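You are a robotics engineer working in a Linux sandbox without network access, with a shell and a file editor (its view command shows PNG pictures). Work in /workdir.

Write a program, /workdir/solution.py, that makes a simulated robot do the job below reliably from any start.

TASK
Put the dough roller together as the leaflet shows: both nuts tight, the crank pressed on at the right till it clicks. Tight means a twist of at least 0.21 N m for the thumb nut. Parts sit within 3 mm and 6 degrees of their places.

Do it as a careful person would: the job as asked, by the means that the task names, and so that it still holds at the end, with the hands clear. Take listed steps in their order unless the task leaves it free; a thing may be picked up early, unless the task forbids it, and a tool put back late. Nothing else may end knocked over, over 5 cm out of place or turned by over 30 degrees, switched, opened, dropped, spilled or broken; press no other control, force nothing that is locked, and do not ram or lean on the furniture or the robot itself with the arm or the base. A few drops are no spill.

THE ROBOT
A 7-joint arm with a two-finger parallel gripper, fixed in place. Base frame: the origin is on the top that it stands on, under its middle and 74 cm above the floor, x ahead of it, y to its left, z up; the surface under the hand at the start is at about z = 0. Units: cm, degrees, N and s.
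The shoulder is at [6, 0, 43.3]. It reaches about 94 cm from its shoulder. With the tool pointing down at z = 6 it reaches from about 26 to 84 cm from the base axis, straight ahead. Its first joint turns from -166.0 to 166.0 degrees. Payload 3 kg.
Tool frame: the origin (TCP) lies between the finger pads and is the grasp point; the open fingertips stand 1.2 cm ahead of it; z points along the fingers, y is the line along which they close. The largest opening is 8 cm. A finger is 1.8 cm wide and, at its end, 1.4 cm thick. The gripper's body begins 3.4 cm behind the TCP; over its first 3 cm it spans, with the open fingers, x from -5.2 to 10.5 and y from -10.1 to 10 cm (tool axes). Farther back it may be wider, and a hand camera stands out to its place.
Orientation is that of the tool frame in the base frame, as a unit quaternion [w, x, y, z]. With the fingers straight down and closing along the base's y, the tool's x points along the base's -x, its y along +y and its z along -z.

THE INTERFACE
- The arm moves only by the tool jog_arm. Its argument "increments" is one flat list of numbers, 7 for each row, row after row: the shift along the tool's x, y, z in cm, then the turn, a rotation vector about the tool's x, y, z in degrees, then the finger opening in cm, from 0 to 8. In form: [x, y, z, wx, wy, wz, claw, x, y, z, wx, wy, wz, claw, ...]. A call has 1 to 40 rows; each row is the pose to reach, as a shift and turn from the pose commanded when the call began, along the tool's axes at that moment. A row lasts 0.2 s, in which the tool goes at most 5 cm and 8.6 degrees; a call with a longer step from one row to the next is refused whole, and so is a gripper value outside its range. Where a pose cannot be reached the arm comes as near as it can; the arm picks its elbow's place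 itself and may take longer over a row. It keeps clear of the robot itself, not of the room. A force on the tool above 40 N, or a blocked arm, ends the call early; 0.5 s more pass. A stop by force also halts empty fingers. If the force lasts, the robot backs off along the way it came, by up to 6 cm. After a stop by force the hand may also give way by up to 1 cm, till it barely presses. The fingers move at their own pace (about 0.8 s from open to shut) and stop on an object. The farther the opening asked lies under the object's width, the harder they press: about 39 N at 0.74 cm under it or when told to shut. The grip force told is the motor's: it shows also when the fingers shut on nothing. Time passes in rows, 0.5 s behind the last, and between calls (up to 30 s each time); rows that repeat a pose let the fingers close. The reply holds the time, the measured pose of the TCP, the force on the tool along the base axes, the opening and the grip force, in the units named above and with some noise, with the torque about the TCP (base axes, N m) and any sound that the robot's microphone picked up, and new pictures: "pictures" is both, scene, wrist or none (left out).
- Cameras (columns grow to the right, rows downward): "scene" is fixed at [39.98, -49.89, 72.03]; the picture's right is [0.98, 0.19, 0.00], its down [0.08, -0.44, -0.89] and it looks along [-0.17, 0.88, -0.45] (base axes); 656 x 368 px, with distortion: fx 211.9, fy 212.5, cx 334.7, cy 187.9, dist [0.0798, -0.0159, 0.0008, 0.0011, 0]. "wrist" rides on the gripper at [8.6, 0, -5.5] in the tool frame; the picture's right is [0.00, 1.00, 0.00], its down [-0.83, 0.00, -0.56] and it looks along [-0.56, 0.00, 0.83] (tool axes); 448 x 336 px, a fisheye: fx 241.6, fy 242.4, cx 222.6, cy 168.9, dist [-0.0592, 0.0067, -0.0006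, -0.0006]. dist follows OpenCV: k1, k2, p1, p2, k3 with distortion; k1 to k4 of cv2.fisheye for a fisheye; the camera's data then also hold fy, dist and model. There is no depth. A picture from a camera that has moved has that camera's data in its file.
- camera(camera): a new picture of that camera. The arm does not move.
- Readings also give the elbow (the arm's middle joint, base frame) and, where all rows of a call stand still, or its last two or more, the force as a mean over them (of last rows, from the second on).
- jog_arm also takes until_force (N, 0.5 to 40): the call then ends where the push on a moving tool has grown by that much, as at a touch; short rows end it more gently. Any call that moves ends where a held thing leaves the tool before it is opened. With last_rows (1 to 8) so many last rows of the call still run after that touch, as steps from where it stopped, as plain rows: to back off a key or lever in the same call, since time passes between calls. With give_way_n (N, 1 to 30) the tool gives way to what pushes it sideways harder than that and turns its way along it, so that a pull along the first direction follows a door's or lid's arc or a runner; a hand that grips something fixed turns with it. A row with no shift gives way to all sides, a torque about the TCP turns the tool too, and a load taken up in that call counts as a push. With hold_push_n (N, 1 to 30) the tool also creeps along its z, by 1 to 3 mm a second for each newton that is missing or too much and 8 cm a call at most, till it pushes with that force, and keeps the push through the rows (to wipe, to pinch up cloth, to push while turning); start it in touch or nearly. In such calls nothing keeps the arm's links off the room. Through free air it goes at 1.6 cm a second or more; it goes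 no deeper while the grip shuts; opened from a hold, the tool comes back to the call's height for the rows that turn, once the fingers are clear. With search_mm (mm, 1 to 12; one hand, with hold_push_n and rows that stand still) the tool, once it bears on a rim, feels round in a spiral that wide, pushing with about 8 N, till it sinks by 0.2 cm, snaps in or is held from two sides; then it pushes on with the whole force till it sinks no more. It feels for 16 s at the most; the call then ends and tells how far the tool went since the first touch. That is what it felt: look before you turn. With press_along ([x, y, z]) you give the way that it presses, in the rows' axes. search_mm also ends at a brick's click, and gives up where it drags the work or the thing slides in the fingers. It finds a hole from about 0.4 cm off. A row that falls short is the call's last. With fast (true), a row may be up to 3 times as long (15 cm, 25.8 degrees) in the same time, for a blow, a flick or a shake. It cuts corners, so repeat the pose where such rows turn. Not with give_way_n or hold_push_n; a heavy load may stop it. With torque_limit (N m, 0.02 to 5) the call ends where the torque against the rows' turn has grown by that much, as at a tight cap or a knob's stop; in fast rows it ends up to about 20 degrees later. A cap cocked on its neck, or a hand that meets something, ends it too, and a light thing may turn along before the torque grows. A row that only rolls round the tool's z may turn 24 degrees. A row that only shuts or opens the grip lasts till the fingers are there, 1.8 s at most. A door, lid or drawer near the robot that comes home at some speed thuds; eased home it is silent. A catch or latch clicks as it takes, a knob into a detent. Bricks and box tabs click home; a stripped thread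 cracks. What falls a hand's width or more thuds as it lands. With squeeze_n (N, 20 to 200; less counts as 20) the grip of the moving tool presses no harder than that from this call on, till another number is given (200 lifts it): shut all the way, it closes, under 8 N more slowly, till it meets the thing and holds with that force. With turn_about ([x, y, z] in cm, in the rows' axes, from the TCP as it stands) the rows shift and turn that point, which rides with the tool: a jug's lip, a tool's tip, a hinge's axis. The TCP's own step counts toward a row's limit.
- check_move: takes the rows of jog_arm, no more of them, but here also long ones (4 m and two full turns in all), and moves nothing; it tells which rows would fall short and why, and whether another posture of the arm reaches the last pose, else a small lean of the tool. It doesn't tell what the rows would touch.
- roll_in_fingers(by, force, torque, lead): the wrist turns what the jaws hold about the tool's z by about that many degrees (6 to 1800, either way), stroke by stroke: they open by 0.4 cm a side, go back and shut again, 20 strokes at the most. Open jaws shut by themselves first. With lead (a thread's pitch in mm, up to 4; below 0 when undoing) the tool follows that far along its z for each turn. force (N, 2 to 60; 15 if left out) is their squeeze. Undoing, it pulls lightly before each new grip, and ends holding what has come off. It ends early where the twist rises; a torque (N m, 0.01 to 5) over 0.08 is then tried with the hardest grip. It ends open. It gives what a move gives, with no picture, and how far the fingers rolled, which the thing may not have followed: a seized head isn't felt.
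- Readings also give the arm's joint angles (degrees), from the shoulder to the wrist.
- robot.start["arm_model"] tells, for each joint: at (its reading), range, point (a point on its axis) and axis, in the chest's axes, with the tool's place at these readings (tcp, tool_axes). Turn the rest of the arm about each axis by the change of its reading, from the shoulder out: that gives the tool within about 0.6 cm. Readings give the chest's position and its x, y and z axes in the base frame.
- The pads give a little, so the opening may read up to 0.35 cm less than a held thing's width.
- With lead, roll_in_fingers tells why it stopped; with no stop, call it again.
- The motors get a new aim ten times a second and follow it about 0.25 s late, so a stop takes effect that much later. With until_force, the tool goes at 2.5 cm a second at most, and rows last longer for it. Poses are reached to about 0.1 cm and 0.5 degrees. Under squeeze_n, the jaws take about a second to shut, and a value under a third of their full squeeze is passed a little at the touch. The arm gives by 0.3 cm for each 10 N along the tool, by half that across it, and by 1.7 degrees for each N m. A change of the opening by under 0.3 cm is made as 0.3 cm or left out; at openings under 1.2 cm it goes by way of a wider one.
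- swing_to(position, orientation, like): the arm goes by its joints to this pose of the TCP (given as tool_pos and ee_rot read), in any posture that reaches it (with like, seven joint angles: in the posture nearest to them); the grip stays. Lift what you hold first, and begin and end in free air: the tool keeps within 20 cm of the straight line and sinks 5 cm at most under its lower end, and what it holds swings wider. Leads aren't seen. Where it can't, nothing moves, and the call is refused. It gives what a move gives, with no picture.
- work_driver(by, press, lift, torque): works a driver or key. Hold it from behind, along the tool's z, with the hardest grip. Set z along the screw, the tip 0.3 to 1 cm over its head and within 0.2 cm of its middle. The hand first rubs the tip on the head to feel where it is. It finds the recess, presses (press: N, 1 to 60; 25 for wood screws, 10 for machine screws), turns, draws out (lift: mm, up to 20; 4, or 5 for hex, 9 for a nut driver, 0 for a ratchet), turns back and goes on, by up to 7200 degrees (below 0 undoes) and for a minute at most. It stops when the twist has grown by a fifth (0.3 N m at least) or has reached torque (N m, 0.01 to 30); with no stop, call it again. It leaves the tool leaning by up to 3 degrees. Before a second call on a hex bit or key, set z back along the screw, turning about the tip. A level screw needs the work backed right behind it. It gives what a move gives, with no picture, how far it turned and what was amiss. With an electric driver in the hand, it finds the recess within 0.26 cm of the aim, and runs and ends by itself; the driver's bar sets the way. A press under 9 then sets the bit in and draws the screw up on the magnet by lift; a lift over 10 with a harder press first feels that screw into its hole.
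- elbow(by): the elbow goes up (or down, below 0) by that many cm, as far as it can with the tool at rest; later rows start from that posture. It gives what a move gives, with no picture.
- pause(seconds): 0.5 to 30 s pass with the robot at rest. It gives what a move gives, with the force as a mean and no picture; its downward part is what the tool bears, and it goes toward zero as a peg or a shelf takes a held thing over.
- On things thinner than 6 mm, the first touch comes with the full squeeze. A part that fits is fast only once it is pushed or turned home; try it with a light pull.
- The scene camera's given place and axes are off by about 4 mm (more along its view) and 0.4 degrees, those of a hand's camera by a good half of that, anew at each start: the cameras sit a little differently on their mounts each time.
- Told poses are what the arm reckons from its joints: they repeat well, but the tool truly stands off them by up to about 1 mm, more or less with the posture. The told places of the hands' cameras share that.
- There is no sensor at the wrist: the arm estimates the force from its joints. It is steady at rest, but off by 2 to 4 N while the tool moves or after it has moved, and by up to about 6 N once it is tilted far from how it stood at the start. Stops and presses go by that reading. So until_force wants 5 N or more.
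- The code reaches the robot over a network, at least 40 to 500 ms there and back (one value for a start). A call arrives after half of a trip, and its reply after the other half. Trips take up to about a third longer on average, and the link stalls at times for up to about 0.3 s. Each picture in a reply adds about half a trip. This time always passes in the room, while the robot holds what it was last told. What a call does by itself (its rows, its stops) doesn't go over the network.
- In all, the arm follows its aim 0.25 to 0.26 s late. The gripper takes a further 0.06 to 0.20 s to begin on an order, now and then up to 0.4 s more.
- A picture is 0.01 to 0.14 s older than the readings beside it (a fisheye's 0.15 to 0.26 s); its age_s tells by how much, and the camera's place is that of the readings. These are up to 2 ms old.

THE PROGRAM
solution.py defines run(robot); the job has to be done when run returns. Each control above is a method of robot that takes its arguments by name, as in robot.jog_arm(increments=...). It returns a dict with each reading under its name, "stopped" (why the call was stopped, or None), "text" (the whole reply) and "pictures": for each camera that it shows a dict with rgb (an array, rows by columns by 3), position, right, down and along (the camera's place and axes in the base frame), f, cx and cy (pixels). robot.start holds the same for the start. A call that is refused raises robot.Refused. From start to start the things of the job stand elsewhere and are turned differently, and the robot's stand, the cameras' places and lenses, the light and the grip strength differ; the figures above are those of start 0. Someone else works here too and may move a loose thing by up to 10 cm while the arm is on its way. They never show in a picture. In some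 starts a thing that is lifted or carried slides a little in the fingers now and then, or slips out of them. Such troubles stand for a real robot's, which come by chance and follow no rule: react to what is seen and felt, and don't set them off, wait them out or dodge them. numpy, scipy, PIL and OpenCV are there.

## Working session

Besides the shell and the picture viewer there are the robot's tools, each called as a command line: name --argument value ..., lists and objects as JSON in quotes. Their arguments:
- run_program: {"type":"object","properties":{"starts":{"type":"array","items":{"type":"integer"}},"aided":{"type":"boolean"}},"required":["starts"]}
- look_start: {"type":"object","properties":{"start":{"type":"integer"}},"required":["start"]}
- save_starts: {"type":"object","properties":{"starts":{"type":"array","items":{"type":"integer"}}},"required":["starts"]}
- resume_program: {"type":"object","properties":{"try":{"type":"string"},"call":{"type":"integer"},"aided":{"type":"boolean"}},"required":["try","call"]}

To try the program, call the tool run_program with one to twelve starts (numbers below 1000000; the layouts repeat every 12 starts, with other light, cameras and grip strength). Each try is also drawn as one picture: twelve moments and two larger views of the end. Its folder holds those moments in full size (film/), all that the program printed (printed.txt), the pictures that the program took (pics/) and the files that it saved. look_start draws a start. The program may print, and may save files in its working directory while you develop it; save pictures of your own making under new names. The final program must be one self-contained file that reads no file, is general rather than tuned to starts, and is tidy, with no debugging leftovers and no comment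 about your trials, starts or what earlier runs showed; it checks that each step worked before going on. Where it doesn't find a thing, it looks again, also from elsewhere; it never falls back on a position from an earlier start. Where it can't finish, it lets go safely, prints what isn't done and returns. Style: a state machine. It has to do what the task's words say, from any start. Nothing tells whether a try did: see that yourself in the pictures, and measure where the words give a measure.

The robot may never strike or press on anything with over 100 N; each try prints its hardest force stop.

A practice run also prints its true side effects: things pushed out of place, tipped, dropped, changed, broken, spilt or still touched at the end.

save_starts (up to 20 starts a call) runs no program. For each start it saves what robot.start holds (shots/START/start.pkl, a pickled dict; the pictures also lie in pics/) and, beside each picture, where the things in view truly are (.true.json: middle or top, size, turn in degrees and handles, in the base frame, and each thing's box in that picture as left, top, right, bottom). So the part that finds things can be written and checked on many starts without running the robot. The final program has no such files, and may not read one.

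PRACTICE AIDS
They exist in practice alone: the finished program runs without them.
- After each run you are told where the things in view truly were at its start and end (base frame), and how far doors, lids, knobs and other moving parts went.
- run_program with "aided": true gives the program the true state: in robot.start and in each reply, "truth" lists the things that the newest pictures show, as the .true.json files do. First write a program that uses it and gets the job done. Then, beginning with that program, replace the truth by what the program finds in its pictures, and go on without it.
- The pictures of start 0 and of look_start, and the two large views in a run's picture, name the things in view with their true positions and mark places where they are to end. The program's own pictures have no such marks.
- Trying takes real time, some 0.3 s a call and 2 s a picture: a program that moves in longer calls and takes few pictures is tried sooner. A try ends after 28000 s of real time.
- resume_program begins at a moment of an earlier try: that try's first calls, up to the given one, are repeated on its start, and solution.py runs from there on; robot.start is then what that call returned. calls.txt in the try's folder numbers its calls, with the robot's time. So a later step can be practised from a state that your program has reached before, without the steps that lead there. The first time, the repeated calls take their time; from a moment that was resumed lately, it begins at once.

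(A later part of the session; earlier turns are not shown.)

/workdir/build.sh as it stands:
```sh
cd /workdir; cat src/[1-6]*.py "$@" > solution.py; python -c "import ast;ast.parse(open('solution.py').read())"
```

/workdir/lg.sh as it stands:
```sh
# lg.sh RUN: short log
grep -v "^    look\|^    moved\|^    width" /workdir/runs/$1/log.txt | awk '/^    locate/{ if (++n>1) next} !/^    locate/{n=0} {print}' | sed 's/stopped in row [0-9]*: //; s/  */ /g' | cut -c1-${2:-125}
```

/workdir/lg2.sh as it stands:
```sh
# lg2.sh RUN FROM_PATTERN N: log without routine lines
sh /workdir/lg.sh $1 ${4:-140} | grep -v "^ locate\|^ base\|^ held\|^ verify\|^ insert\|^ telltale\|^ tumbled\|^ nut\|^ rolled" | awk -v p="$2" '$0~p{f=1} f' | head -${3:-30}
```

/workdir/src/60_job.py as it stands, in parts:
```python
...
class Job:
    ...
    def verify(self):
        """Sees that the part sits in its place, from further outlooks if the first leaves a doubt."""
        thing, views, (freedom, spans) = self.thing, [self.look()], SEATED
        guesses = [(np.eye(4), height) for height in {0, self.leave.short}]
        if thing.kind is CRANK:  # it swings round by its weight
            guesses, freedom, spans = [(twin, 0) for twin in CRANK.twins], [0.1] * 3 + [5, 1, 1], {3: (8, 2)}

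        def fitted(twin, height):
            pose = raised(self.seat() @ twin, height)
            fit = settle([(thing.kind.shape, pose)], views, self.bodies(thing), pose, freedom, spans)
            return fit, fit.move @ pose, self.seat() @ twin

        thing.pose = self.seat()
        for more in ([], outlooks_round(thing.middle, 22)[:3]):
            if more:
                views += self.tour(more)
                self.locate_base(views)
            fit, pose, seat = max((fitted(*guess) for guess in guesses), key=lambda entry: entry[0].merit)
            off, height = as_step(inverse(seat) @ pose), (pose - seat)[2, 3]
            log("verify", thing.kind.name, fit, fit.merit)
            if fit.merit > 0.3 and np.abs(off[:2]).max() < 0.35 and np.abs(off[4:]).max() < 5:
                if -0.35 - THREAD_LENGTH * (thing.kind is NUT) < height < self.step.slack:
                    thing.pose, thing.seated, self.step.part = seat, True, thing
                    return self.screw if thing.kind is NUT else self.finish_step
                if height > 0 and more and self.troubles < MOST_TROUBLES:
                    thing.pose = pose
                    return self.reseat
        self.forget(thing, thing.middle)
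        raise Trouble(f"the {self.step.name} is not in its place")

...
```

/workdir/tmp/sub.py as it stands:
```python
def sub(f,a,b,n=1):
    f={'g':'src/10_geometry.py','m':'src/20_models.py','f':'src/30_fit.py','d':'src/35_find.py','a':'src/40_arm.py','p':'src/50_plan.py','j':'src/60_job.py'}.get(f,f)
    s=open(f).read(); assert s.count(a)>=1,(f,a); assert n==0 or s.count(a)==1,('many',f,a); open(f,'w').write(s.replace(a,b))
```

View /workdir/tmp/a.png

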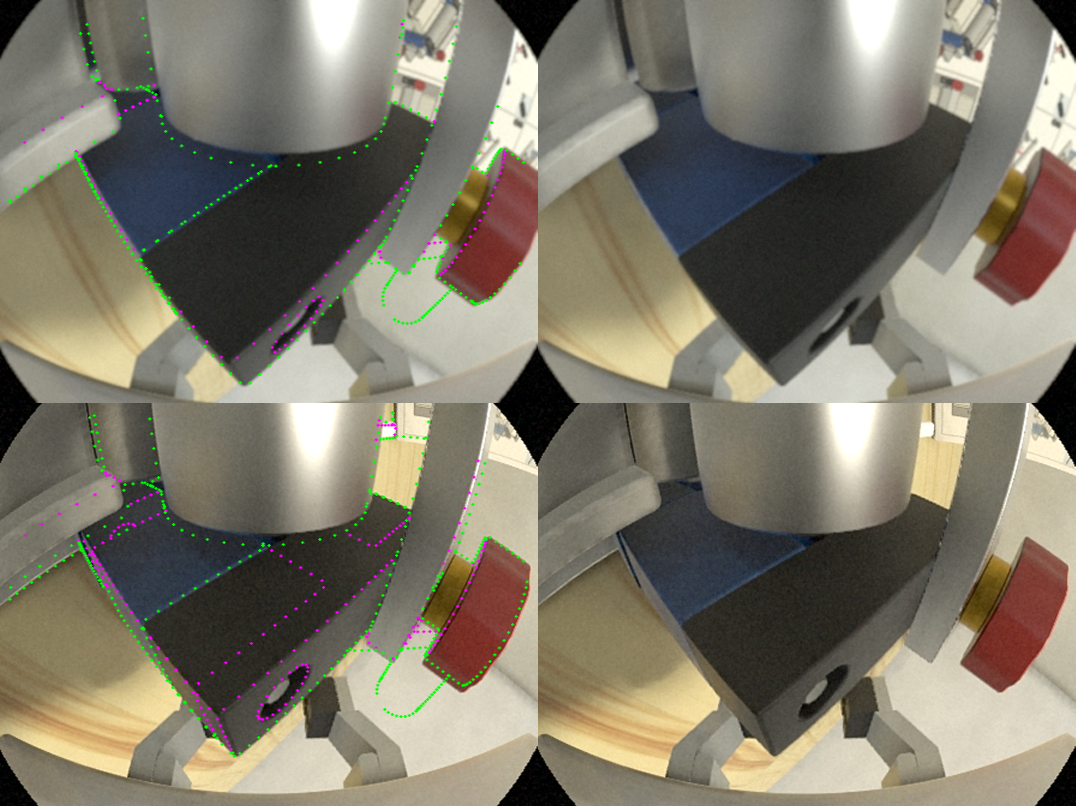

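```bash
cd /workdir && cat > tmp/e.py <<'E'
exec(open('tmp/sub.py').read())
sub('j','if fit.merit > 0.3 and np.abs(off[:2])','if fit.merit > (0.3 if more else 0.5) and np.abs(off[:2])')
E
python tmp/e.py; sh build.sh dev/aid.py
```

```text
(no output)
```

run_program --starts '[46,47,48,49,50,51,52,53,54,55,56,57]'

```text
start 46: the program ran to its end; ended at 1159 s after 365 calls; force stops 1, the hardest at 40 N; side effects: none; picture: runs/041_start46/film.png
truly, at the start (base frame, cm): roller base middle [40.9, -32.6, 6.5], turned -45.0 degrees; bearing block middle [22.4, -30.2, 1.9], turned -63.0 degrees; bearing block middle [18.1, -21.6, 1.9], turned -44.0 degrees; bearing block middle [50.8, -53.1, 1.9], turned -40.0 degrees; bearing block middle [54.7, -55.2, 1.9], turned -55.0 degrees; plain roller middle [23.5, -12.1, 2.3], turned 30.0 degrees; drive roller middle [31.1, -8.8, 2.3], turned -150.0 degrees; dough shelf middle [20.6, -40.3, 3.1], turned -36.0 degrees; top block middle [56.0, -37.1, 0.8], turned -42.0 degrees; dough shelf middle [34.5, -50.3, 3.1], turned -76.0 degrees; top block middle [51.1, -45.7, 0.8], turned -43.0 degrees; tie bar middle [69.2, -45.0, 0.4], turned -57.0 degrees; thumb nut middle [64.3, -51.2, 0.8], turned -40.0 degrees; thumb nut middle [59.3, -64.4, 0.8], turned -84.0 degrees; roller crank middle [47.1, -63.3, 1.1], turned 54.0 degrees; roller leaflet middle [61.6, -13.8, 13.3], turned -43.0 degrees
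truly, at the end (base frame, cm): roller base middle [40.9, -32.6, 6.5], turned -45.0 degrees; bearing block middle [35.1, -26.9, 3.2], turned 135.0 degrees; bearing block middle [46.6, -38.4, 3.2], turned -45.0 degrees; bearing block middle [35.1, -26.9, 6.9], turned -45.0 degrees; bearing block middle [46.6, -38.4, 6.9], turned 135.0 degrees; plain roller middle [40.9, -32.7, 4.4], turned 45.0 degrees; drive roller middle [41.5, -33.2, 8.1], turned -135.0 degrees; dough shelf middle [44.1, -29.3, 4.5], turned 135.0 degrees; top block middle [46.6, -38.4, 9.6], turned 135.0 degrees; dough shelf middle [37.5, -35.9, 4.5], turned -45.0 degrees; top block middle [35.0, -26.9, 9.6], turned -45.0 degrees; tie bar middle [42.2, -31.3, 10.8], turned -45.0 degrees; thumb nut middle [47.9, -37.0, 12.0], turned 179.0 degrees; thumb nut middle [36.5, -25.5, 12.0], turned -31.0 degrees; roller crank middle [49.5, -41.3, 5.3], turned -135.0 degrees; roller leaflet middle [61.6, -13.8, 13.3], turned -43.0 degrees
The dough roller is put together: both nuts are tight and the crank has clicked on.

start 47: the program ran to its end; ended at 1237 s after 384 calls; force stops 1, the hardest at 40 N; side effects: none; picture: runs/041_start47/film.png
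truly, at the start (base frame, cm): roller base middle [51.8, 2.2, 6.5], turned 9.0 degrees; bearing block middle [38.3, -3.7, 1.9], turned 4.0 degrees; bearing block middle [32.4, -7.4, 1.9], turned -28.0 degrees; bearing block middle [68.1, -0.1, 1.9], turned 13.0 degrees; bearing block middle [74.7, -0.4, 1.9], turned 32.0 degrees; plain roller middle [28.4, 7.3, 2.3], turned 93.0 degrees; drive roller middle [29.0, 15.6, 2.3], turned -87.0 degrees; dough shelf middle [43.7, -13.8, 3.1], turned -29.0 degrees; top block middle [70.8, 8.5, 0.8], turned -25.0 degrees; dough shelf middle [69.7, -11.5, 3.1], turned -5.0 degrees; top block middle [81.3, -1.0, 0.8], turned 33.0 degrees; tie bar middle [85.1, 17.7, 0.4], turned -15.0 degrees; thumb nut middle [82.4, 8.1, 0.8], turned 35.0 degrees; thumb nut middle [88.8, -2.0, 0.8], turned -25.0 degrees; roller crank middle [85.2, -11.5, 1.1], turned 97.0 degrees; roller leaflet middle [49.9, 32.2, 13.3], turned 2.0 degrees
truly, at the end (base frame, cm): roller base middle [51.8, 2.2, 6.5], turned 9.0 degrees; bearing block middle [43.8, 1.0, 6.9], turned 9.0 degrees; bearing block middle [59.9, 3.5, 3.2], turned 9.0 degrees; bearing block middle [59.9, 3.4, 6.9], turned 9.0 degrees; bearing block middle [43.8, 1.0, 3.2], turned 9.0 degrees; plain roller middle [51.9, 2.3, 4.4], turned 99.0 degrees; drive roller middle [52.8, 2.4, 8.1], turned -81.0 degrees; dough shelf middle [51.1, 6.8, 4.5], turned 9.0 degrees; top block middle [43.8, 1.0, 9.6], turned 8.0 degrees; dough shelf middle [52.5, -2.4, 4.5], turned -171.0 degrees; top block middle [59.8, 3.4, 9.6], turned 9.0 degrees; tie bar middle [51.5, 4.1, 10.8], turned -172.0 degrees; thumb nut middle [59.5, 5.3, 12.0], turned -129.0 degrees; thumb nut middle [43.5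, 2.9, 12.0], turned 28.0 degrees; roller crank middle [64.0, 4.2, 5.3], turned 99.0 degrees; roller leaflet middle [49.9, 32.2, 13.3], turned 2.0 degrees
The dough roller is put together: both nuts are tight and the crank has clicked on.

start 48: the program ran to its end; ended at 1173 s after 389 calls; force stops 0; side effects: none; picture: runs/041_start48/film.png
truly, at the start (base frame, cm): roller base middle [47.9, 14.9, 6.5], turned -3.0 degrees; bearing block middle [27.1, 5.9, 1.9], turned 10.0 degrees; bearing block middle [19.7, -0.2, 1.9], turned 22.0 degrees; bearing block middle [60.8, 7.8, 1.9], turned 12.0 degrees; bearing block middle [67.8, 9.7, 1.9], turned -18.0 degrees; plain roller middle [22.0, 17.3, 2.3], turned 72.0 degrees; drive roller middle [25.5, 24.8, 2.3], turned -108.0 degrees; dough shelf middle [40.0, -6.1, 3.1], turned 0.0 degrees; top block middle [62.3, 16.7, 0.8], turned -10.0 degrees; dough shelf middle [55.9, -2.5, 3.1], turned -13.0 degrees; top block middle [69.0, 17.3, 0.8], turned -22.0 degrees; tie bar middle [72.3, 25.9, 0.4], turned 18.0 degrees; thumb nut middle [83.2, 11.9, 0.8], turned -1.0 degrees; thumb nut middle [76.5, 12.7, 0.8], turned 16.0 degrees; roller crank middle [73.0, -4.5, 1.1], turned 115.0 degrees
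truly, at the end (base frame, cm): roller base middle [47.9, 14.9, 6.5], turned -3.0 degrees; bearing block middle [56.1, 14.5, 6.9], turned -3.0 degrees; bearing block middle [39.8, 15.3, 6.9], turned -3.0 degrees; bearing block middle [39.8, 15.4, 3.2], turned -3.0 degrees; bearing block middle [56.0, 14.5, 3.2], turned 177.0 degrees; plain roller middle [48.0, 14.9, 4.4], turned 88.0 degrees; drive roller middle [48.9, 14.9, 8.1], turned -93.0 degrees; dough shelf middle [47.7, 10.2, 4.5], turned -3.0 degrees; top block middle [39.8, 15.4, 9.6], turned -3.0 degrees; dough shelf middle [48.1, 19.6, 4.5], turned -3.0 degrees; top block middle [56.1, 14.6, 9.6], turned -3.0 degrees; tie bar middle [48.1, 16.8, 10.8], turned 177.0 degrees; thumb nut middle [39.9, 17.2, 12.0], turned -82.0 degrees; thumb nut middle [56.1, 16.4, 12.0], turned -99.0 degrees; roller crank middle [60.2, 14.3, 5.3], turned -94.0 degrees; roller leaflet middle [43.2, 43.5, 13.3], turned 4.0 degrees
The dough roller is put together: both nuts are tight and the crank has clicked on.

start 49: the program ran to its end; ended at 1330 s after 388 calls; force stops 0; side effects: none; picture: runs/041_start49/film.png
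truly, at the start (base frame, cm): roller base middle [40.4, -38.3, 6.5], turned -49.0 degrees; bearing block middle [20.3, -31.1, 1.9], turned -24.0 degrees; bearing block middle [20.6, -22.6, 1.9], turned -79.0 degrees; bearing block middle [50.4, -51.6, 1.9], turned -34.0 degrees; bearing block middle [43.1, -63.7, 1.9], turned -52.0 degrees; plain roller middle [29.8, -18.7, 2.3], turned 50.0 degrees; drive roller middle [35.8, -13.0, 2.3], turned -130.0 degrees; dough shelf middle [24.7, -46.2, 3.1], turned -40.0 degrees; top block middle [60.6, -39.3, 0.8], turned -49.0 degrees; dough shelf middle [34.7, -57.3, 3.1], turned -47.0 degrees; top block middle [52.3, -60.3, 0.8], turned -54.0 degrees; tie bar middle [70.5, -51.2, 0.4], turned -43.0 degrees; thumb nut middle [59.4, -61.2, 0.8], turned -74.0 degrees; thumb nut middle [69.9, -43.3, 0.8], turned -41.0 degrees; roller crank middle [49.7, -70.2, 1.1], turned 29.0 degrees; roller rest middle [32.4, -15.6, 0.8], turned -40.0 degrees
truly, at the end (base frame, cm): roller base middle [40.4, -38.3, 6.5], turned -49.0 degrees; bearing block middle [35.1, -32.2, 3.2], turned -49.0 degrees; bearing block middle [45.7, -44.5, 6.9], turned -49.0 degrees; bearing block middle [45.7, -44.5, 3.2], turned -49.0 degrees; bearing block middle [35.1, -32.2, 6.9], turned 131.0 degrees; plain roller middle [40.5, -38.4, 4.4], turned 41.0 degrees; drive roller middle [41.1, -39.0, 8.1], turned -139.0 degrees; dough shelf middle [36.8, -41.3, 4.5], turned 131.0 degrees; top block middle [45.7, -44.5, 9.6], turned -49.0 degrees; dough shelf middle [43.9, -35.3, 4.5], turned 131.0 degrees; top block middle [35.1, -32.2, 9.6], turned 132.0 degrees; tie bar middle [41.8, -37.2, 10.8], turned 130.0 degrees; thumb nut middle [36.5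, -30.9, 12.0], turned 38.0 degrees; thumb nut middle [47.1, -43.2, 12.0], turned 5.0 degrees; roller crank middle [48.6, -47.5, 5.3], turned 41.0 degrees; roller rest middle [32.4, -15.6, 0.8], turned -40.0 degrees
The dough roller is put together: both nuts are tight and the crank has clicked on.

start 50: the program ran to its end; ended at 1318 s after 465 calls; force stops 1, the hardest at 40 N; side effects: none; picture: runs/041_start50/film.png
truly, at the start (base frame, cm): roller base middle [41.3, -34.6, 6.5], turned -65.0 degrees; bearing block middle [27.8, -27.3, 1.9], turned -32.0 degrees; bearing block middle [20.0, -21.4, 1.9], turned -74.0 degrees; bearing block middle [48.1, -53.5, 1.9], turned -17.0 degrees; bearing block middle [55.4, -57.8, 1.9], turned -48.0 degrees; plain roller middle [24.7, -11.1, 2.3], turned 31.0 degrees; drive roller middle [32.3, -7.7, 2.3], turned -149.0 degrees; dough shelf middle [18.8, -41.7, 3.1], turned -50.0 degrees; top block middle [59.4, -41.2, 0.8], turned -76.0 degrees; dough shelf middle [38.2, -55.8, 3.1], turned -59.0 degrees; top block middle [56.2, -48.6, 0.8], turned -60.0 degrees; tie bar middle [71.4, -49.9, 0.4], turned -49.0 degrees; thumb nut middle [62.8, -61.3, 0.8], turned -37.0 degrees; thumb nut middle [63.7, -53.8, 0.8], turned -71.0 degrees; roller crank middle [46.3, -66.6, 1.1], turned 45.0 degrees; roller leaflet middle [66.3, -25.2, 13.3], turned -47.0 degrees
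truly, at the end (base frame, cm): roller base middle [41.3, -34.6, 6.5], turned -66.0 degrees; bearing block middle [44.7, -41.9, 3.2], turned -66.0 degrees; bearing block middle [37.9, -27.2, 3.3], turned -65.0 degrees; bearing block middle [38.0, -27.2, 7.0], turned -65.0 degrees; bearing block middle [44.7, -42.0, 6.9], turned -65.0 degrees; plain roller middle [41.3, -34.6, 4.4], turned 25.0 degrees; drive roller middle [41.8, -35.6, 8.1], turned 25.0 degrees; dough shelf middle [37.1, -36.6, 4.5], turned -65.0 degrees; top block middle [38.0, -27.2, 9.6], turned -65.0 degrees; dough shelf middle [45.6, -32.7, 4.5], turned -65.0 degrees; top block middle [44.7, -42.1, 9.6], turned -66.0 degrees; tie bar middle [43.0, -33.9, 10.8], turned -66.0 degrees; thumb nut middle [46.4, -41.2, 12.0], turned -56.0 degrees; thumb nut middle [70.0, -61.0, 0.8], turned -71.0 degrees; roller crank middle [46.3, -66.6, 1.1], turned 45.0 degrees; roller rest middle [28.3, -9.0, 0.8], turned -59.0 degrees
Trouble in 'drag': the fingers did not meet the tie bar as they should
Trouble in 'approach': the thumb nut is not where it was
Trouble in 'choose': no thumb nut is in reach
Trouble in 'choose': no thumb nut is in reach
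Trouble in 'choose': no thumb nut is in reach
Trouble in 'choose': no thumb nut is in reach
Trouble in 'choose': no thumb nut is in reach
Trouble in 'choose': no thumb nut is in reach
Trouble in 'choose': no thumb nut is in reach
Trouble in 'choose': no thumb nut is in reach
Trouble in 'choose': no thumb nut is in reach
Not done: left thumb nut, crank

start 51: the program ran to its end; ended at 1220 s after 388 calls; force stops 0; side effects: none; picture: runs/041_start51/film.png
truly, at the start (base frame, cm): roller base middle [40.9, -34.1, 6.5], turned -22.0 degrees; bearing block middle [23.7, -28.2, 1.9], turned -35.0 degrees; bearing block middle [16.0, -27.5, 1.9], turned -16.0 degrees; bearing block middle [48.8, -49.5, 1.9], turned -31.0 degrees; bearing block middle [49.4, -56.2, 1.9], turned -40.0 degrees; plain roller middle [21.5, -13.0, 2.3], turned 38.0 degrees; drive roller middle [28.5, -8.8, 2.3], turned -142.0 degrees; dough shelf middle [20.8, -43.2, 3.1], turned -49.0 degrees; top block middle [58.4, -40.2, 0.8], turned -65.0 degrees; dough shelf middle [37.5, -57.9, 3.1], turned -34.0 degrees; top block middle [56.8, -50.6, 0.8], turned -42.0 degrees; tie bar middle [73.9, -46.3, 0.4], turned -44.0 degrees; thumb nut middle [65.4, -51.6, 0.8], turned -60.0 degrees; thumb nut middle [62.6, -60.7, 0.8], turned -79.0 degrees; roller crank middle [54.2, -65.9, 1.1], turned 52.0 degrees; roller leaflet middle [60.5, -13.0, 13.3], turned -49.0 degrees
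truly, at the end (base frame, cm): roller base middle [40.9, -34.1, 6.5], turned -22.0 degrees; bearing block middle [48.5, -37.2, 6.9], turned -22.0 degrees; bearing block middle [33.4, -31.1, 6.9], turned -22.0 degrees; bearing block middle [33.4, -31.0, 3.2], turned -22.0 degrees; plain roller middle [41.0, -34.1, 4.4], turned 68.0 degrees; drive roller middle [41.8, -34.4, 8.1], turned -112.0 degrees; dough shelf middle [39.2, -38.5, 4.5], turned -22.0 degrees; top block middle [48.4, -37.3, 9.6], turned 157.0 degrees; dough shelf middle [42.7, -29.8, 4.5], turned 158.0 degrees; top block middle [33.4, -31.1, 9.6], turned -22.0 degrees; tie bar middle [41.6, -32.4, 10.8], turned 158.0 degrees; thumb nut middle [49.1, -35.4, 12.0], turned 115.0 degrees; thumb nut middle [34.1, -29.3, 12.0], turned 88.0 degrees; roller crank middle [52.4, -38.7, 5.3], turned 68.0 degrees; roller leaflet middle [60.5, -13.0, 13.3], turned -49.0 degrees; roller rest middle [24.7, -10.5, 0.8], turned -52.0 degrees
The dough roller is put together: both nuts are tight and the crank has clicked on.

start 52: the program ran to its end; ended at 1239 s after 411 calls; force stops 0; side effects: none; picture: runs/041_start52/film.png
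truly, at the start (base frame, cm): roller base middle [42.6, -35.9, 6.5], turned -60.0 degrees; bearing block middle [30.3, -27.2, 1.9], turned -63.0 degrees; bearing block middle [17.1, -32.1, 1.9], turned -33.0 degrees; bearing block middle [44.3, -57.5, 1.9], turned -26.0 degrees; bearing block middle [49.0, -50.6, 1.9], turned -62.0 degrees; plain roller middle [26.2, -11.0, 2.3], turned 52.0 degrees; drive roller middle [32.0, -5.1, 2.3], turned -128.0 degrees; dough shelf middle [22.9, -44.5, 3.1], turned -45.0 degrees; top block middle [59.4, -45.4, 0.8], turned -74.0 degrees; dough shelf middle [34.8, -53.2, 3.1], turned -47.0 degrees; top block middle [61.9, -56.5, 0.8], turned -49.0 degrees; tie bar middle [63.6, -35.5, 0.4], turned -43.0 degrees; thumb nut middle [57.3, -64.6, 0.8], turned -39.0 degrees; thumb nut middle [66.9, -47.8, 0.8], turned -41.0 degrees; roller crank middle [48.3, -67.5, 1.1], turned 48.0 degrees; roller leaflet middle [61.4, -10.1, 13.3], turned -43.0 degrees
truly, at the end (base frame, cm): roller base middle [42.6, -35.9, 6.5], turned -60.0 degrees; bearing block middle [46.7, -42.9, 3.2], turned -60.0 degrees; bearing block middle [46.7, -42.9, 6.9], turned -60.0 degrees; bearing block middle [38.5, -28.9, 6.9], turned -60.0 degrees; plain roller middle [42.7, -36.0, 4.4], turned 30.0 degrees; drive roller middle [43.1, -36.7, 8.1], turned -150.0 degrees; dough shelf middle [46.7, -33.6, 4.5], turned -60.0 degrees; top block middle [46.6, -43.0, 9.6], turned -60.0 degrees; dough shelf middle [38.5, -38.3, 4.5], turned 120.0 degrees; top block middle [38.6, -28.9, 9.6], turned 120.0 degrees; tie bar middle [44.3, -35.0, 10.8], turned -60.0 degrees; thumb nut middle [40.2, -27.9, 12.0], turned 41.0 degrees; thumb nut middle [48.3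, -42.0, 12.0], turned -63.0 degrees; roller crank middle [49.0, -46.4, 5.3], turned 31.0 degrees; roller leaflet middle [61.4, -10.1, 13.3], turned -43.0 degrees; roller rest middle [28.7, -7.7, 0.8], turned -38.0 degrees
Trouble in 'grasp': stopped in row 8: the held thing left the tool; the commanded pose is now the measured one
The dough roller is put together: both nuts are tight and the crank has clicked on.

start 53: the program ran to its end; ended at 1355 s after 432 calls; force stops 0; side effects: none; picture: runs/041_start53/film.png
truly, at the start (base frame, cm): roller base middle [52.8, 3.6, 6.5], turned 28.0 degrees; bearing block middle [36.2, -4.3, 1.9], turned -22.0 degrees; bearing block middle [29.8, -6.9, 1.9], turned 28.0 degrees; bearing block middle [70.9, -1.9, 1.9], turned -14.0 degrees; bearing block middle [77.9, -0.2, 1.9], turned 14.0 degrees; plain roller middle [24.1, 6.2, 2.3], turned 80.0 degrees; drive roller middle [26.5, 14.1, 2.3], turned -100.0 degrees; dough shelf middle [42.3, -14.1, 3.1], turned -6.0 degrees; top block middle [73.3, 6.9, 0.8], turned 8.0 degrees; dough shelf middle [65.6, -16.1, 3.1], turned 2.0 degrees; top block middle [78.4, 7.7, 0.8], turned 13.0 degrees; tie bar middle [77.5, 13.9, 0.4], turned 3.0 degrees; thumb nut middle [90.1, 0.8, 0.8], turned -6.0 degrees; thumb nut middle [84.3, -4.9, 0.8], turned 3.0 degrees; roller crank middle [85.4, -13.4, 1.1], turned 102.0 degrees; roller leaflet middle [59.8, 33.9, 13.3], turned 7.0 degrees
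truly, at the end (base frame, cm): roller base middle [52.8, 3.7, 6.5], turned 28.0 degrees; bearing block middle [59.9, 7.6, 6.9], turned -152.0 degrees; bearing block middle [45.6, -0.2, 6.9], turned 29.0 degrees; bearing block middle [45.6, -0.2, 3.2], turned 29.0 degrees; plain roller middle [52.8, 3.7, 4.4], turned 119.0 degrees; drive roller middle [53.5, 4.2, 8.1], turned -62.0 degrees; dough shelf middle [50.6, 7.8, 4.5], turned -152.0 degrees; top block middle [60.0, 7.5, 9.6], turned -152.0 degrees; dough shelf middle [55.0, -0.4, 4.5], turned -152.0 degrees; top block middle [45.6, -0.2, 9.6], turned 29.0 degrees; tie bar middle [51.8, 5.3, 10.8], turned -152.0 degrees; thumb nut middle [44.7, 1.5, 12.0], turned 33.0 degrees; thumb nut middle [59.0, 9.2, 12.0], turned -48.0 degrees; roller crank middle [63.5, 9.7, 5.3], turned 119.0 degrees; roller leaflet middle [59.8, 33.9, 13.3], turned 7.0 degrees; roller rest middle [24.8, 10.2, 0.8], turned -10.0 degrees
Trouble in 'grasp': the fingers did not shut on the dough shelf as they should
The dough roller is put together: both nuts are tight and the crank has clicked on.

start 54: the program ran to its end; ended at 809 s after 355 calls; force stops 0; side effects: none; picture: runs/041_start54/film.png
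truly, at the start (base frame, cm): roller base middle [41.7, -32.6, 6.5], turned -44.0 degrees; bearing block middle [24.9, -26.9, 1.9], turned -42.0 degrees; bearing block middle [16.7, -20.4, 1.9], turned -48.0 degrees; bearing block middle [43.5, -50.0, 1.9], turned -37.0 degrees; bearing block middle [52.7, -53.2, 1.9], turned -65.0 degrees; plain roller middle [25.3, -11.2, 2.3], turned 33.0 degrees; drive roller middle [32.7, -7.6, 2.3], turned -147.0 degrees; dough shelf middle [20.2, -37.2, 3.1], turned -27.0 degrees; top block middle [49.3, -44.8, 0.8], turned -63.0 degrees; dough shelf middle [31.0, -48.7, 3.1], turned -50.0 degrees; top block middle [59.0, -53.7, 0.8], turned -56.0 degrees; tie bar middle [65.3, -45.9, 0.4], turned -45.0 degrees; thumb nut middle [51.8, -66.4, 0.8], turned -42.0 degrees; thumb nut middle [54.9, -62.1, 0.8], turned -32.0 degrees; roller crank middle [43.7, -60.2, 1.1], turned 84.0 degrees; roller leaflet middle [69.3, -22.9, 13.3], turned -33.0 degrees
truly, at the end (base frame, cm): roller base middle [41.7, -32.6, 6.5], turned -44.0 degrees; bearing block middle [47.6, -38.3, 6.9], turned -44.0 degrees; bearing block middle [47.6, -38.3, 3.2], turned -44.0 degrees; bearing block middle [35.9, -27.0, 6.9], turned -44.0 degrees; bearing block middle [35.9, -27.1, 3.2], turned -44.0 degrees; plain roller middle [41.8, -32.7, 4.4], turned 46.0 degrees; drive roller middle [42.5, -33.4, 8.1], turned 46.0 degrees; dough shelf middle [38.5, -36.0, 4.5], turned 136.0 degrees; top block middle [35.9, -27.0, 9.6], turned -44.0 degrees; dough shelf middle [45.0, -29.3, 4.5], turned 136.0 degrees; top block middle [47.6, -38.3, 9.6], turned -43.0 degrees; tie bar middle [56.2, -47.7, 0.4], turned -48.0 degrees; thumb nut middle [51.8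, -66.4, 0.8], turned -42.0 degrees; thumb nut middle [54.9, -62.1, 0.8], turned -32.0 degrees; roller crank middle [43.7, -60.2, 1.1], turned 84.0 degrees; roller rest middle [28.8, -8.9, 0.8], turned -57.0 degrees
Trouble in 'grasp': the fingers did not shut on the tie bar as they should
Trouble in 'choose': no tie bar is in reach
Trouble in 'choose': no tie bar is in reach
Trouble in 'choose': no tie bar is in reach
Trouble in 'choose': no tie bar is in reach
Trouble in 'choose': no tie bar is in reach
Trouble in 'choose': no tie bar is in reach
Trouble in 'choose': no tie bar is in reach
Trouble in 'choose': no tie bar is in reach
Not done: tie bar, right thumb nut, left thumb nut, crank

start 55: the program ran to its end; ended at 1115 s after 373 calls; force stops 0; side effects: none; picture: runs/041_start55/film.png
truly, at the start (base frame, cm): roller base middle [41.2, -33.9, 6.5], turned -44.0 degrees; bearing block middle [25.8, -27.8, 1.9], turned -26.0 degrees; bearing block middle [21.4, -22.5, 1.9], turned -24.0 degrees; bearing block middle [48.5, -55.5, 1.9], turned -22.0 degrees; bearing block middle [50.3, -45.4, 1.9], turned -53.0 degrees; plain roller middle [24.2, -12.4, 2.3], turned 61.0 degrees; drive roller middle [29.0, -5.7, 2.3], turned -119.0 degrees; dough shelf middle [19.6, -37.1, 3.1], turned -51.0 degrees; top block middle [53.7, -48.5, 0.8], turned -49.0 degrees; dough shelf middle [35.8, -48.6, 3.1], turned -34.0 degrees; top block middle [56.1, -39.2, 0.8], turned -55.0 degrees; tie bar middle [69.0, -46.5, 0.4], turned -48.0 degrees; thumb nut middle [57.8, -60.9, 0.8], turned -24.0 degrees; thumb nut middle [58.8, -54.0, 0.8], turned -18.0 degrees; roller crank middle [49.6, -64.7, 1.1], turned 44.0 degrees
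truly, at the end (base frame, cm): roller base middle [41.2, -33.9, 6.5], turned -44.0 degrees; bearing block middle [35.4, -28.3, 6.9], turned -43.0 degrees; bearing block middle [47.1, -39.6, 6.9], turned 136.0 degrees; bearing block middle [47.1, -39.6, 3.2], turned -44.0 degrees; plain roller middle [41.3, -34.0, 4.4], turned 46.0 degrees; drive roller middle [41.9, -34.5, 8.1], turned -134.0 degrees; dough shelf middle [38.0, -37.4, 4.5], turned -44.0 degrees; top block middle [47.1, -39.6, 9.6], turned 136.0 degrees; dough shelf middle [44.5, -30.6, 4.5], turned -43.0 degrees; top block middle [35.3, -28.3, 9.6], turned -43.0 degrees; tie bar middle [42.5, -32.6, 10.8], turned -44.0 degrees; thumb nut middle [36.7, -26.9, 12.0], turned -31.0 degrees; thumb nut middle [48.4, -38.2, 12.0], turned 43.0 degrees; roller crank middle [50.2, -42.3, 5.3], turned 46.0 degrees; roller leaflet middle [65.0, -19.5, 13.3], turned -36.0 degrees; roller rest middle [26.2, -8.8, 0.8], turned -29.0 degrees
The dough roller is put together: both nuts are tight and the crank has clicked on.

start 56: the program ran to its end; ended at 1281 s after 446 calls; force stops 0; side effects: none; picture: runs/041_start56/film.png
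truly, at the start (base frame, cm): roller base middle [40.9, -36.3, 6.5], turned -41.0 degrees; bearing block middle [29.3, -24.7, 1.9], turned -16.0 degrees; bearing block middle [16.3, -26.7, 1.9], turned -57.0 degrees; bearing block middle [49.2, -53.2, 1.9], turned -42.0 degrees; bearing block middle [45.1, -64.1, 1.9], turned -47.0 degrees; plain roller middle [22.5, -10.9, 2.3], turned 18.0 degrees; drive roller middle [30.6, -9.3, 2.3], turned -162.0 degrees; dough shelf middle [19.9, -42.8, 3.1], turned -44.0 degrees; top block middle [56.9, -31.6, 0.8], turned -31.0 degrees; dough shelf middle [37.8, -55.0, 3.1], turned -26.0 degrees; top block middle [56.7, -40.9, 0.8], turned -74.0 degrees; tie bar middle [72.7, -44.2, 0.4], turned -42.0 degrees; thumb nut middle [62.3, -62.3, 0.8], turned -36.0 degrees; thumb nut middle [56.8, -53.1, 0.8], turned -7.0 degrees; roller crank middle [49.2, -70.3, 1.1], turned 42.0 degrees
truly, at the end (base frame, cm): roller base middle [40.9, -36.3, 6.5], turned -41.0 degrees; bearing block middle [34.8, -31.0, 6.9], turned -41.0 degrees; bearing block middle [47.1, -41.6, 3.2], turned -41.0 degrees; bearing block middle [47.1, -41.7, 6.9], turned -41.0 degrees; plain roller middle [41.0, -36.3, 4.4], turned 49.0 degrees; drive roller middle [41.7, -37.0, 8.1], turned -131.0 degrees; dough shelf middle [37.8, -39.8, 4.5], turned -41.0 degrees; top block middle [47.1, -41.6, 9.6], turned 139.0 degrees; dough shelf middle [43.9, -32.7, 4.5], turned -41.0 degrees; top block middle [34.8, -31.0, 9.6], turned -41.0 degrees; tie bar middle [42.1, -34.9, 10.8], turned -41.0 degrees; thumb nut middle [36.0, -29.6, 12.0], turned 87.0 degrees; thumb nut middle [48.3, -40.2, 12.0], turned -63.0 degrees; roller crank middle [50.5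, -44.2, 5.3], turned 49.0 degrees; roller leaflet middle [61.0, -11.0, 13.3], turned -48.0 degrees; roller rest middle [26.4, -9.6, 0.8], turned -71.0 degrees
Trouble in 'grasp': stopped in row 19: the force on the tool changed by as much as was asked; the commanded pose now lies on the row's line, as far along as the tool got
Trouble in 'approach': the tie bar is not where it was
The dough roller is put together: both nuts are tight and the crank has clicked on.

start 57: the program ran to its end; ended at 1098 s after 366 calls; force stops 0; side effects: none; picture: runs/041_start57/film.png
truly, at the start (base frame, cm): roller base middle [29.1, 40.9, 6.5], turned 72.0 degrees; bearing block middle [21.2, 25.8, 1.9], turned 70.0 degrees; bearing block middle [24.0, 16.4, 1.9], turned 51.0 degrees; bearing block middle [44.5, 49.4, 1.9], turned 44.0 degrees; bearing block middle [49.8, 54.8, 1.9], turned 64.0 degrees; plain roller middle [8.5, 28.0, 2.3], turned 144.0 degrees; drive roller middle [2.4, 33.6, 2.3], turned -36.0 degrees; dough shelf middle [34.4, 20.6, 3.1], turned 48.0 degrees; top block middle [38.8, 58.8, 0.8], turned 67.0 degrees; dough shelf middle [53.0, 40.8, 3.1], turned 61.0 degrees; top block middle [45.6, 62.6, 0.8], turned 39.0 degrees; tie bar middle [44.3, 71.9, 0.4], turned 51.0 degrees; thumb nut middle [59.4, 64.2, 0.8], turned 31.0 degrees; thumb nut middle [53.1, 59.3, 0.8], turned 49.0 degrees; roller crank middle [63.4, 50.1, 1.1], turned 113.0 degrees
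truly, at the end (base frame, cm): roller base middle [29.1, 40.9, 6.5], turned 72.0 degrees; bearing block middle [31.6, 48.7, 6.9], turned 72.0 degrees; drive roller middle [29.3, 41.9, 8.1], turned -18.0 degrees; dough shelf middle [33.6, 39.5, 4.5], turned -108.0 degrees; top block middle [31.6, 48.7, 9.6], turned -107.0 degrees; dough shelf middle [24.7, 42.4, 4.5], turned -108.0 degrees; top block middle [26.6, 33.2, 9.6], turned 72.0 degrees; tie bar middle [27.3, 41.5, 10.8], turned -108.0 degrees; thumb nut middle [24.8, 33.8, 12.0], turned 80.0 degrees; thumb nut middle [29.8, 49.2, 12.0], turned -76.0 degrees; roller crank middle [32.6, 52.7, 5.3], turned 162.0 degrees; roller leaflet middle [7.5, 60.8, 13.3], turned 46.0 degrees; roller rest middle [5.2, 30.4, 0.8], turned 54.0 degrees
The dough roller is put together: both nuts are tight and the crank has clicked on.
```

```bash
cd /workdir; for s in 46 47 50; do echo == $s; grep -B2 "40 N" runs/041_start$s/moves.txt | sed 's/the commanded pose.*//; s/  */ /g; s/T \[[^]]*\]//; s/.press_along[^}]*//' | cut -c1-170; done; sh lg2.sh 041_start50 "^tie bar" 14; sh lg2.sh 041_start56 "^tie bar" 14;  sh lg2.sh 041_start54 "^tie bar" 6; ls runs/041_start54/s_* | sort -t_ -k3 -n | tail -4
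```

```text
== 46
67 t=180.5 jog_arm {'pictures': 'wrist'} [ 33.66 -28.26 16.76] F [-1.6 -0.2 0.6]  w 1.76 39.7 
68 t=181.9 jog_arm {'until_force': 10} [ 33.66 -28.25 16.76] F [-1.7 -0.2 0.5]  w 1.76 40.3 
69 t=190.8 jog_arm {'until_force': 7} [ 33.67 -28.26 6.89] F [-1.2 1.4 1.5]  w 1.76 39.8 stopped in row 40: the force on the tool passed its limit at 40 N (the readings a
== 47
164 t=421.4 jog_arm {'until_force': 7} [43.66 0.94 13.94] F [ 2.5 0.8 -0.4]  w 5.77 40.4 stopped in row 13: the force on the tool changed by as much as was asked; 
165 t=422.4 jog_arm {'pictures': 'wrist'} [43.66 0.94 13.94] F [ 2.6 0.7 -0.3]  w 5.77 40.1 
166 t=431.4 jog_arm {'hold_push_n': 6, 'search_mm': 4, } [43.68 0.98 9.56] F [ 3.6 -1.2 -0.9]  w 5.77 40.0 stopped in row 10: the force on the tool passed its limit at 40
== 50
165 t=378.2 jog_arm {'until_force': 7} [ 37.85 -27.21 13.88] F [0.3 0.8 0.2]  w 5.77 42.7 stopped in row 13: the force on the tool changed by as much as was asked; 
166 t=379.0 jog_arm {'pictures': 'wrist'} [ 37.85 -27.21 13.88] F [0.2 0.9 0. ]  w 5.77 42.7 
167 t=385.9 jog_arm {'hold_push_n': 6, 'search_mm': 4, } [ 37.96 -27.2 9.56] F [ 0.7 -0.1 0.7]  w 5.77 43.1 stopped in row 10: the force on the tool passed its limit at 4
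tie bar DRAG [-5.2 3. ] r87 w 0.0 [0.54 0.14 1.86] lean 28 cam+0 short None cost 0.0 0.0 0.0
Trouble in 'drag': the fingers did not meet the tie bar as they should
tie bar DRAG [-7.79 4.5 ] r87 w 0.0 [0.3 0.08 1.96] lean 15 cam+0 short None cost 0.0 0.5 0.0
tie bar DRAG [ 0. -3.] r78 w 0.0 [0. 0. 2.] lean 0 cam+0 short None cost 0.0 0.0 0.0
tie bar fin r80 w 2.2 [0. 0. 1.45] lean 0 cam+0 short 0.0 cost 0.5 0.6 0.1
 wiggled [ 0.03 -0.11 -0.04] [-2.7 1.4 10.9] None
right thumb nut fin r83 w 2.92 [-0. 0. 1.61] lean 12 cam+1 short 0.0 cost 0.5 0.0 0.0
Trouble in 'approach': the thumb nut is not where it was
right thumb nut fin r88 w 2.92 [-0. 0. 1.74] lean 32 cam-1 short 0.0 cost 0.9 0.6 0.0
 twists 0.04 [0.32 0.45 0.54]
Trouble in 'choose': no thumb nut is in reach
Trouble in 'choose': no thumb nut is in reach
Trouble in 'choose': no thumb nut is in reach
Trouble in 'choose': no thumb nut is in reach
tie bar fin r85 w 2.2 [ 0. -0. 1.61] lean 12 cam+1 short 0.0 cost 0.8 0.0 0.1
Trouble in 'grasp': the force on the tool changed by as much as was asked; the commanded pose now lies on the row's line, as far along as th
tie bar fin r85 w 2.2 [ 0. -0. 1.74] lean 32 cam+1 short 0.0 cost 1.2 0.0 0.1
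Trouble in 'approach': the tie bar is not where it was
 found tie bar 2.47 [ 65.42 -39.58 0.4 ] yaw 137 [ 0. -0. 1.]
tie bar fin r76 w 2.2 [2. 0. 1.61] lean 12 cam+1 short 0.0 cost 1.2 0.0 0.1
 wiggled [ 0.09 -0.04 -0.08] [ 0.4 0.2 10.5] None
right thumb nut fin r78 w 2.92 [-0. 0. 1.45] lean 0 cam+0 short 0.0 cost 0.2 0.0 0.0
 felt [-0.13 0.15 0.15] [ 1. -0.5 0.8] it sank and bears again, or is held from two sides; the commanded pose is now the measured one
 twists -0.01 [0.47 0.41 0.44]
left thumb nut fin r88 w 2.92 [-0. 0. 1.74] lean 32 cam-1 short 0.0 cost 0.9 0.9 0.0
 twists -0.07 [0.4 0.29 0.48]
crank STG askew 0>0 to [ 29. -52.] r86 w 2.16 [2. 0. 0.61] lean 22 cam+1 short 0.0 cost 1.0 2.1 0.4
crank fin r57 w 2.16 [ 2. -0. 0.36] lean 0 cam+0 short 0.0 cost 0.5 0.0 0.8
tie bar fin r80 w 2.2 [0. 0. 1.45] lean 0 cam+0 short 0.0 cost 0.5 0.0 0.1
Trouble in 'grasp': the fingers did not shut on the tie bar as they should
 found tie bar 2.36 [ 56.27 -47.7 0.4 ] yaw 131 [ 0. -0. 1.]
Trouble in 'choose': no tie bar is in reach
Trouble in 'choose': no tie bar is in reach
Trouble in 'choose': no tie bar is in reach
runs/041_start54/s_778.5_117-recover.pkl
runs/041_start54/s_785.9_118-search.pkl
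runs/041_start54/s_801.6_119-choose.pkl
runs/041_start54/s_801.6_120-give_up.pkl
```

```bash
cd /workdir && sh lg.sh 041_start46 150 | grep -A14 "^left lower"; sh lg.sh 039_start45 150 | grep -A14 "^right lower"; grep -A3 "^69 " runs/041_start46/moves.txt | cut -c1-150; ls runs/041_start46/s_1[78]*
```

```text
left lower bearing block fin r37 w 1.8 [0. 1.9 2.7] lean 0 cam+0 short 2.7199999999999998 cost 0.5 0.1 2.6
 locate bearing block sup 0.94 seen 102 [ 0.14 0.01 0. -0. 0. -0.21] match 0.66
 held bearing block sup 0.94 seen 149 [ 0.02 0.04 -0.09 0.11 -0.05 -0.07] match 0.92
 held bearing block sup 0.95 seen 149 [ 0. 0. -0.01 0.05 0.02 0.01] match 0.91
 base sup 0.87 seen 753 [ 0.06 0.03 0.02 -0.01 -0. 0.01] 
 insert True [-0.03 0.02 2.82] [-1.2 1.4 1.5]
 verify bearing block sup 0.89 seen 67 [ 0.05 0. 0. -0.2 0.26 0.02] match 0.81
plain roller fin r26 w 3.5 [0. 0. 0.3] lean 12 cam+1 short 0.0 cost 0.2 2.8 0.6
 locate plain roller sup 0.62 seen 244 [ 0.18 -0.1 0. -0. -0. 0.13] match 0.54
 held plain roller sup 0.75 seen 166 [ 0.16 0.04 -0.07 0.03 0.18 -0.13] match 0.71
 held plain roller sup 0.80 seen 160 [ 0.02 -0. -0.04 -0.03 -0.13 0.09] match 0.74
 base sup 0.72 seen 481 [-0.05 0.02 0.08 -0.02 0.02 -0.05] 
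 insert True [ 0.05 -0.07 0.1 ] [ 0.4 -1.2 -1.1]
 verify plain roller sup 0.74 seen 208 [-0.04 -0.03 0.09 -0. 0.03 0.18] match 0.71
rear shelf fin r45 w 0.54 [-6.11 0. 6.05] lean 0 cam+0 short 0.0 cost 0.3 0.5 0.5
right lower bearing block fin r74 w 1.8 [ 0. -1.9 2.7] lean 0 cam+0 short 2.7199999999999998 cost 0.5 0.0 2.6
 locate bearing block sup 0.90 seen 102 [-0.02 0.05 0. -0. 0. -0.17] match 0.56
 held bearing block sup 0.90 seen 140 [ 0.05 0.06 -0.03 0.06 0.02 -0.18] match 0.85
 held bearing block sup 0.91 seen 113 [-0.02 0.01 0.01 -0.05 0.07 0.05] match 0.85
 base sup 0.78 seen 685 [0.07 0.03 0.08 0.01 0. 0.06] 
 insert True [0.02 0.03 9.78] [ 1.2 -0.2 4.8]
 held bearing block sup 0.91 seen 111 [ 0. 0. 0.01 -0.07 0.11 -0. ] match 0.84
 felt [ 0.17 -0. 2.6 ] [ 1.3 -0.4 3.3] the force on the tool passed its limit at 40 N (the readings are from after the stop); the commanded pose is no
 insert False [ 0.18 -0. 2.68] [ 0.7 -0.5 1.9]
 verify bearing block sup 0.80 seen 74 [-0. -0.07 0.03 0.53 -0.02 -0.14] match 0.73
left lower bearing block fin r66 w 1.8 [ 0. -1.9 2.7] lean 0 cam+0 short 2.7199999999999998 cost 0.5 0.0 2.6
 locate bearing block sup 0.90 seen 102 [-0.01 0.04 0. -0. 0. -0.14] match 0.63
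 held bearing block sup 0.87 seen 147 [ 0.05 0.07 -0.06 0.12 -0.03 -0.09] match 0.83
 held bearing block sup 0.90 seen 147 [-0.01 0. 0. -0.02 -0. -0.03] match 0.85
 base sup 0.83 seen 738 [ 0.03 -0.07 -0.04 0. -0. -0.04] 
69 t=190.8 jog_arm {'until_force': 7} [ 33.67 -28.26   6.89] F [-1.2  1.4  1.5] T [ 0.07 -0.07  0.  ] w 1.76 39.8  stopped in row 40: the force on the
70 t=192.1 jog_arm {} [ 33.67 -28.27   6.89] F [-0.7  0.5  0.1] T [ 0.11 -0.06 -0.01] w 2.46 0.1  
71 t=193.1 jog_arm {} [ 33.67 -28.26   6.89] F [-0.7  0.4  0.2] T [ 0.11 -0.05  0.  ] w 2.46 0.1  
72 t=195.9 jog_arm {} [ 33.69 -28.24  16.7 ] F [-0.1 -1.1 -0.4] T [ 0.12  0.03 -0.07] w 2.46 0.0  
runs/041_start46/s_170.9_015-carry.pkl
runs/041_start46/s_179.6_016-align.pkl
runs/041_start46/s_181.9_017-insert.pkl
```

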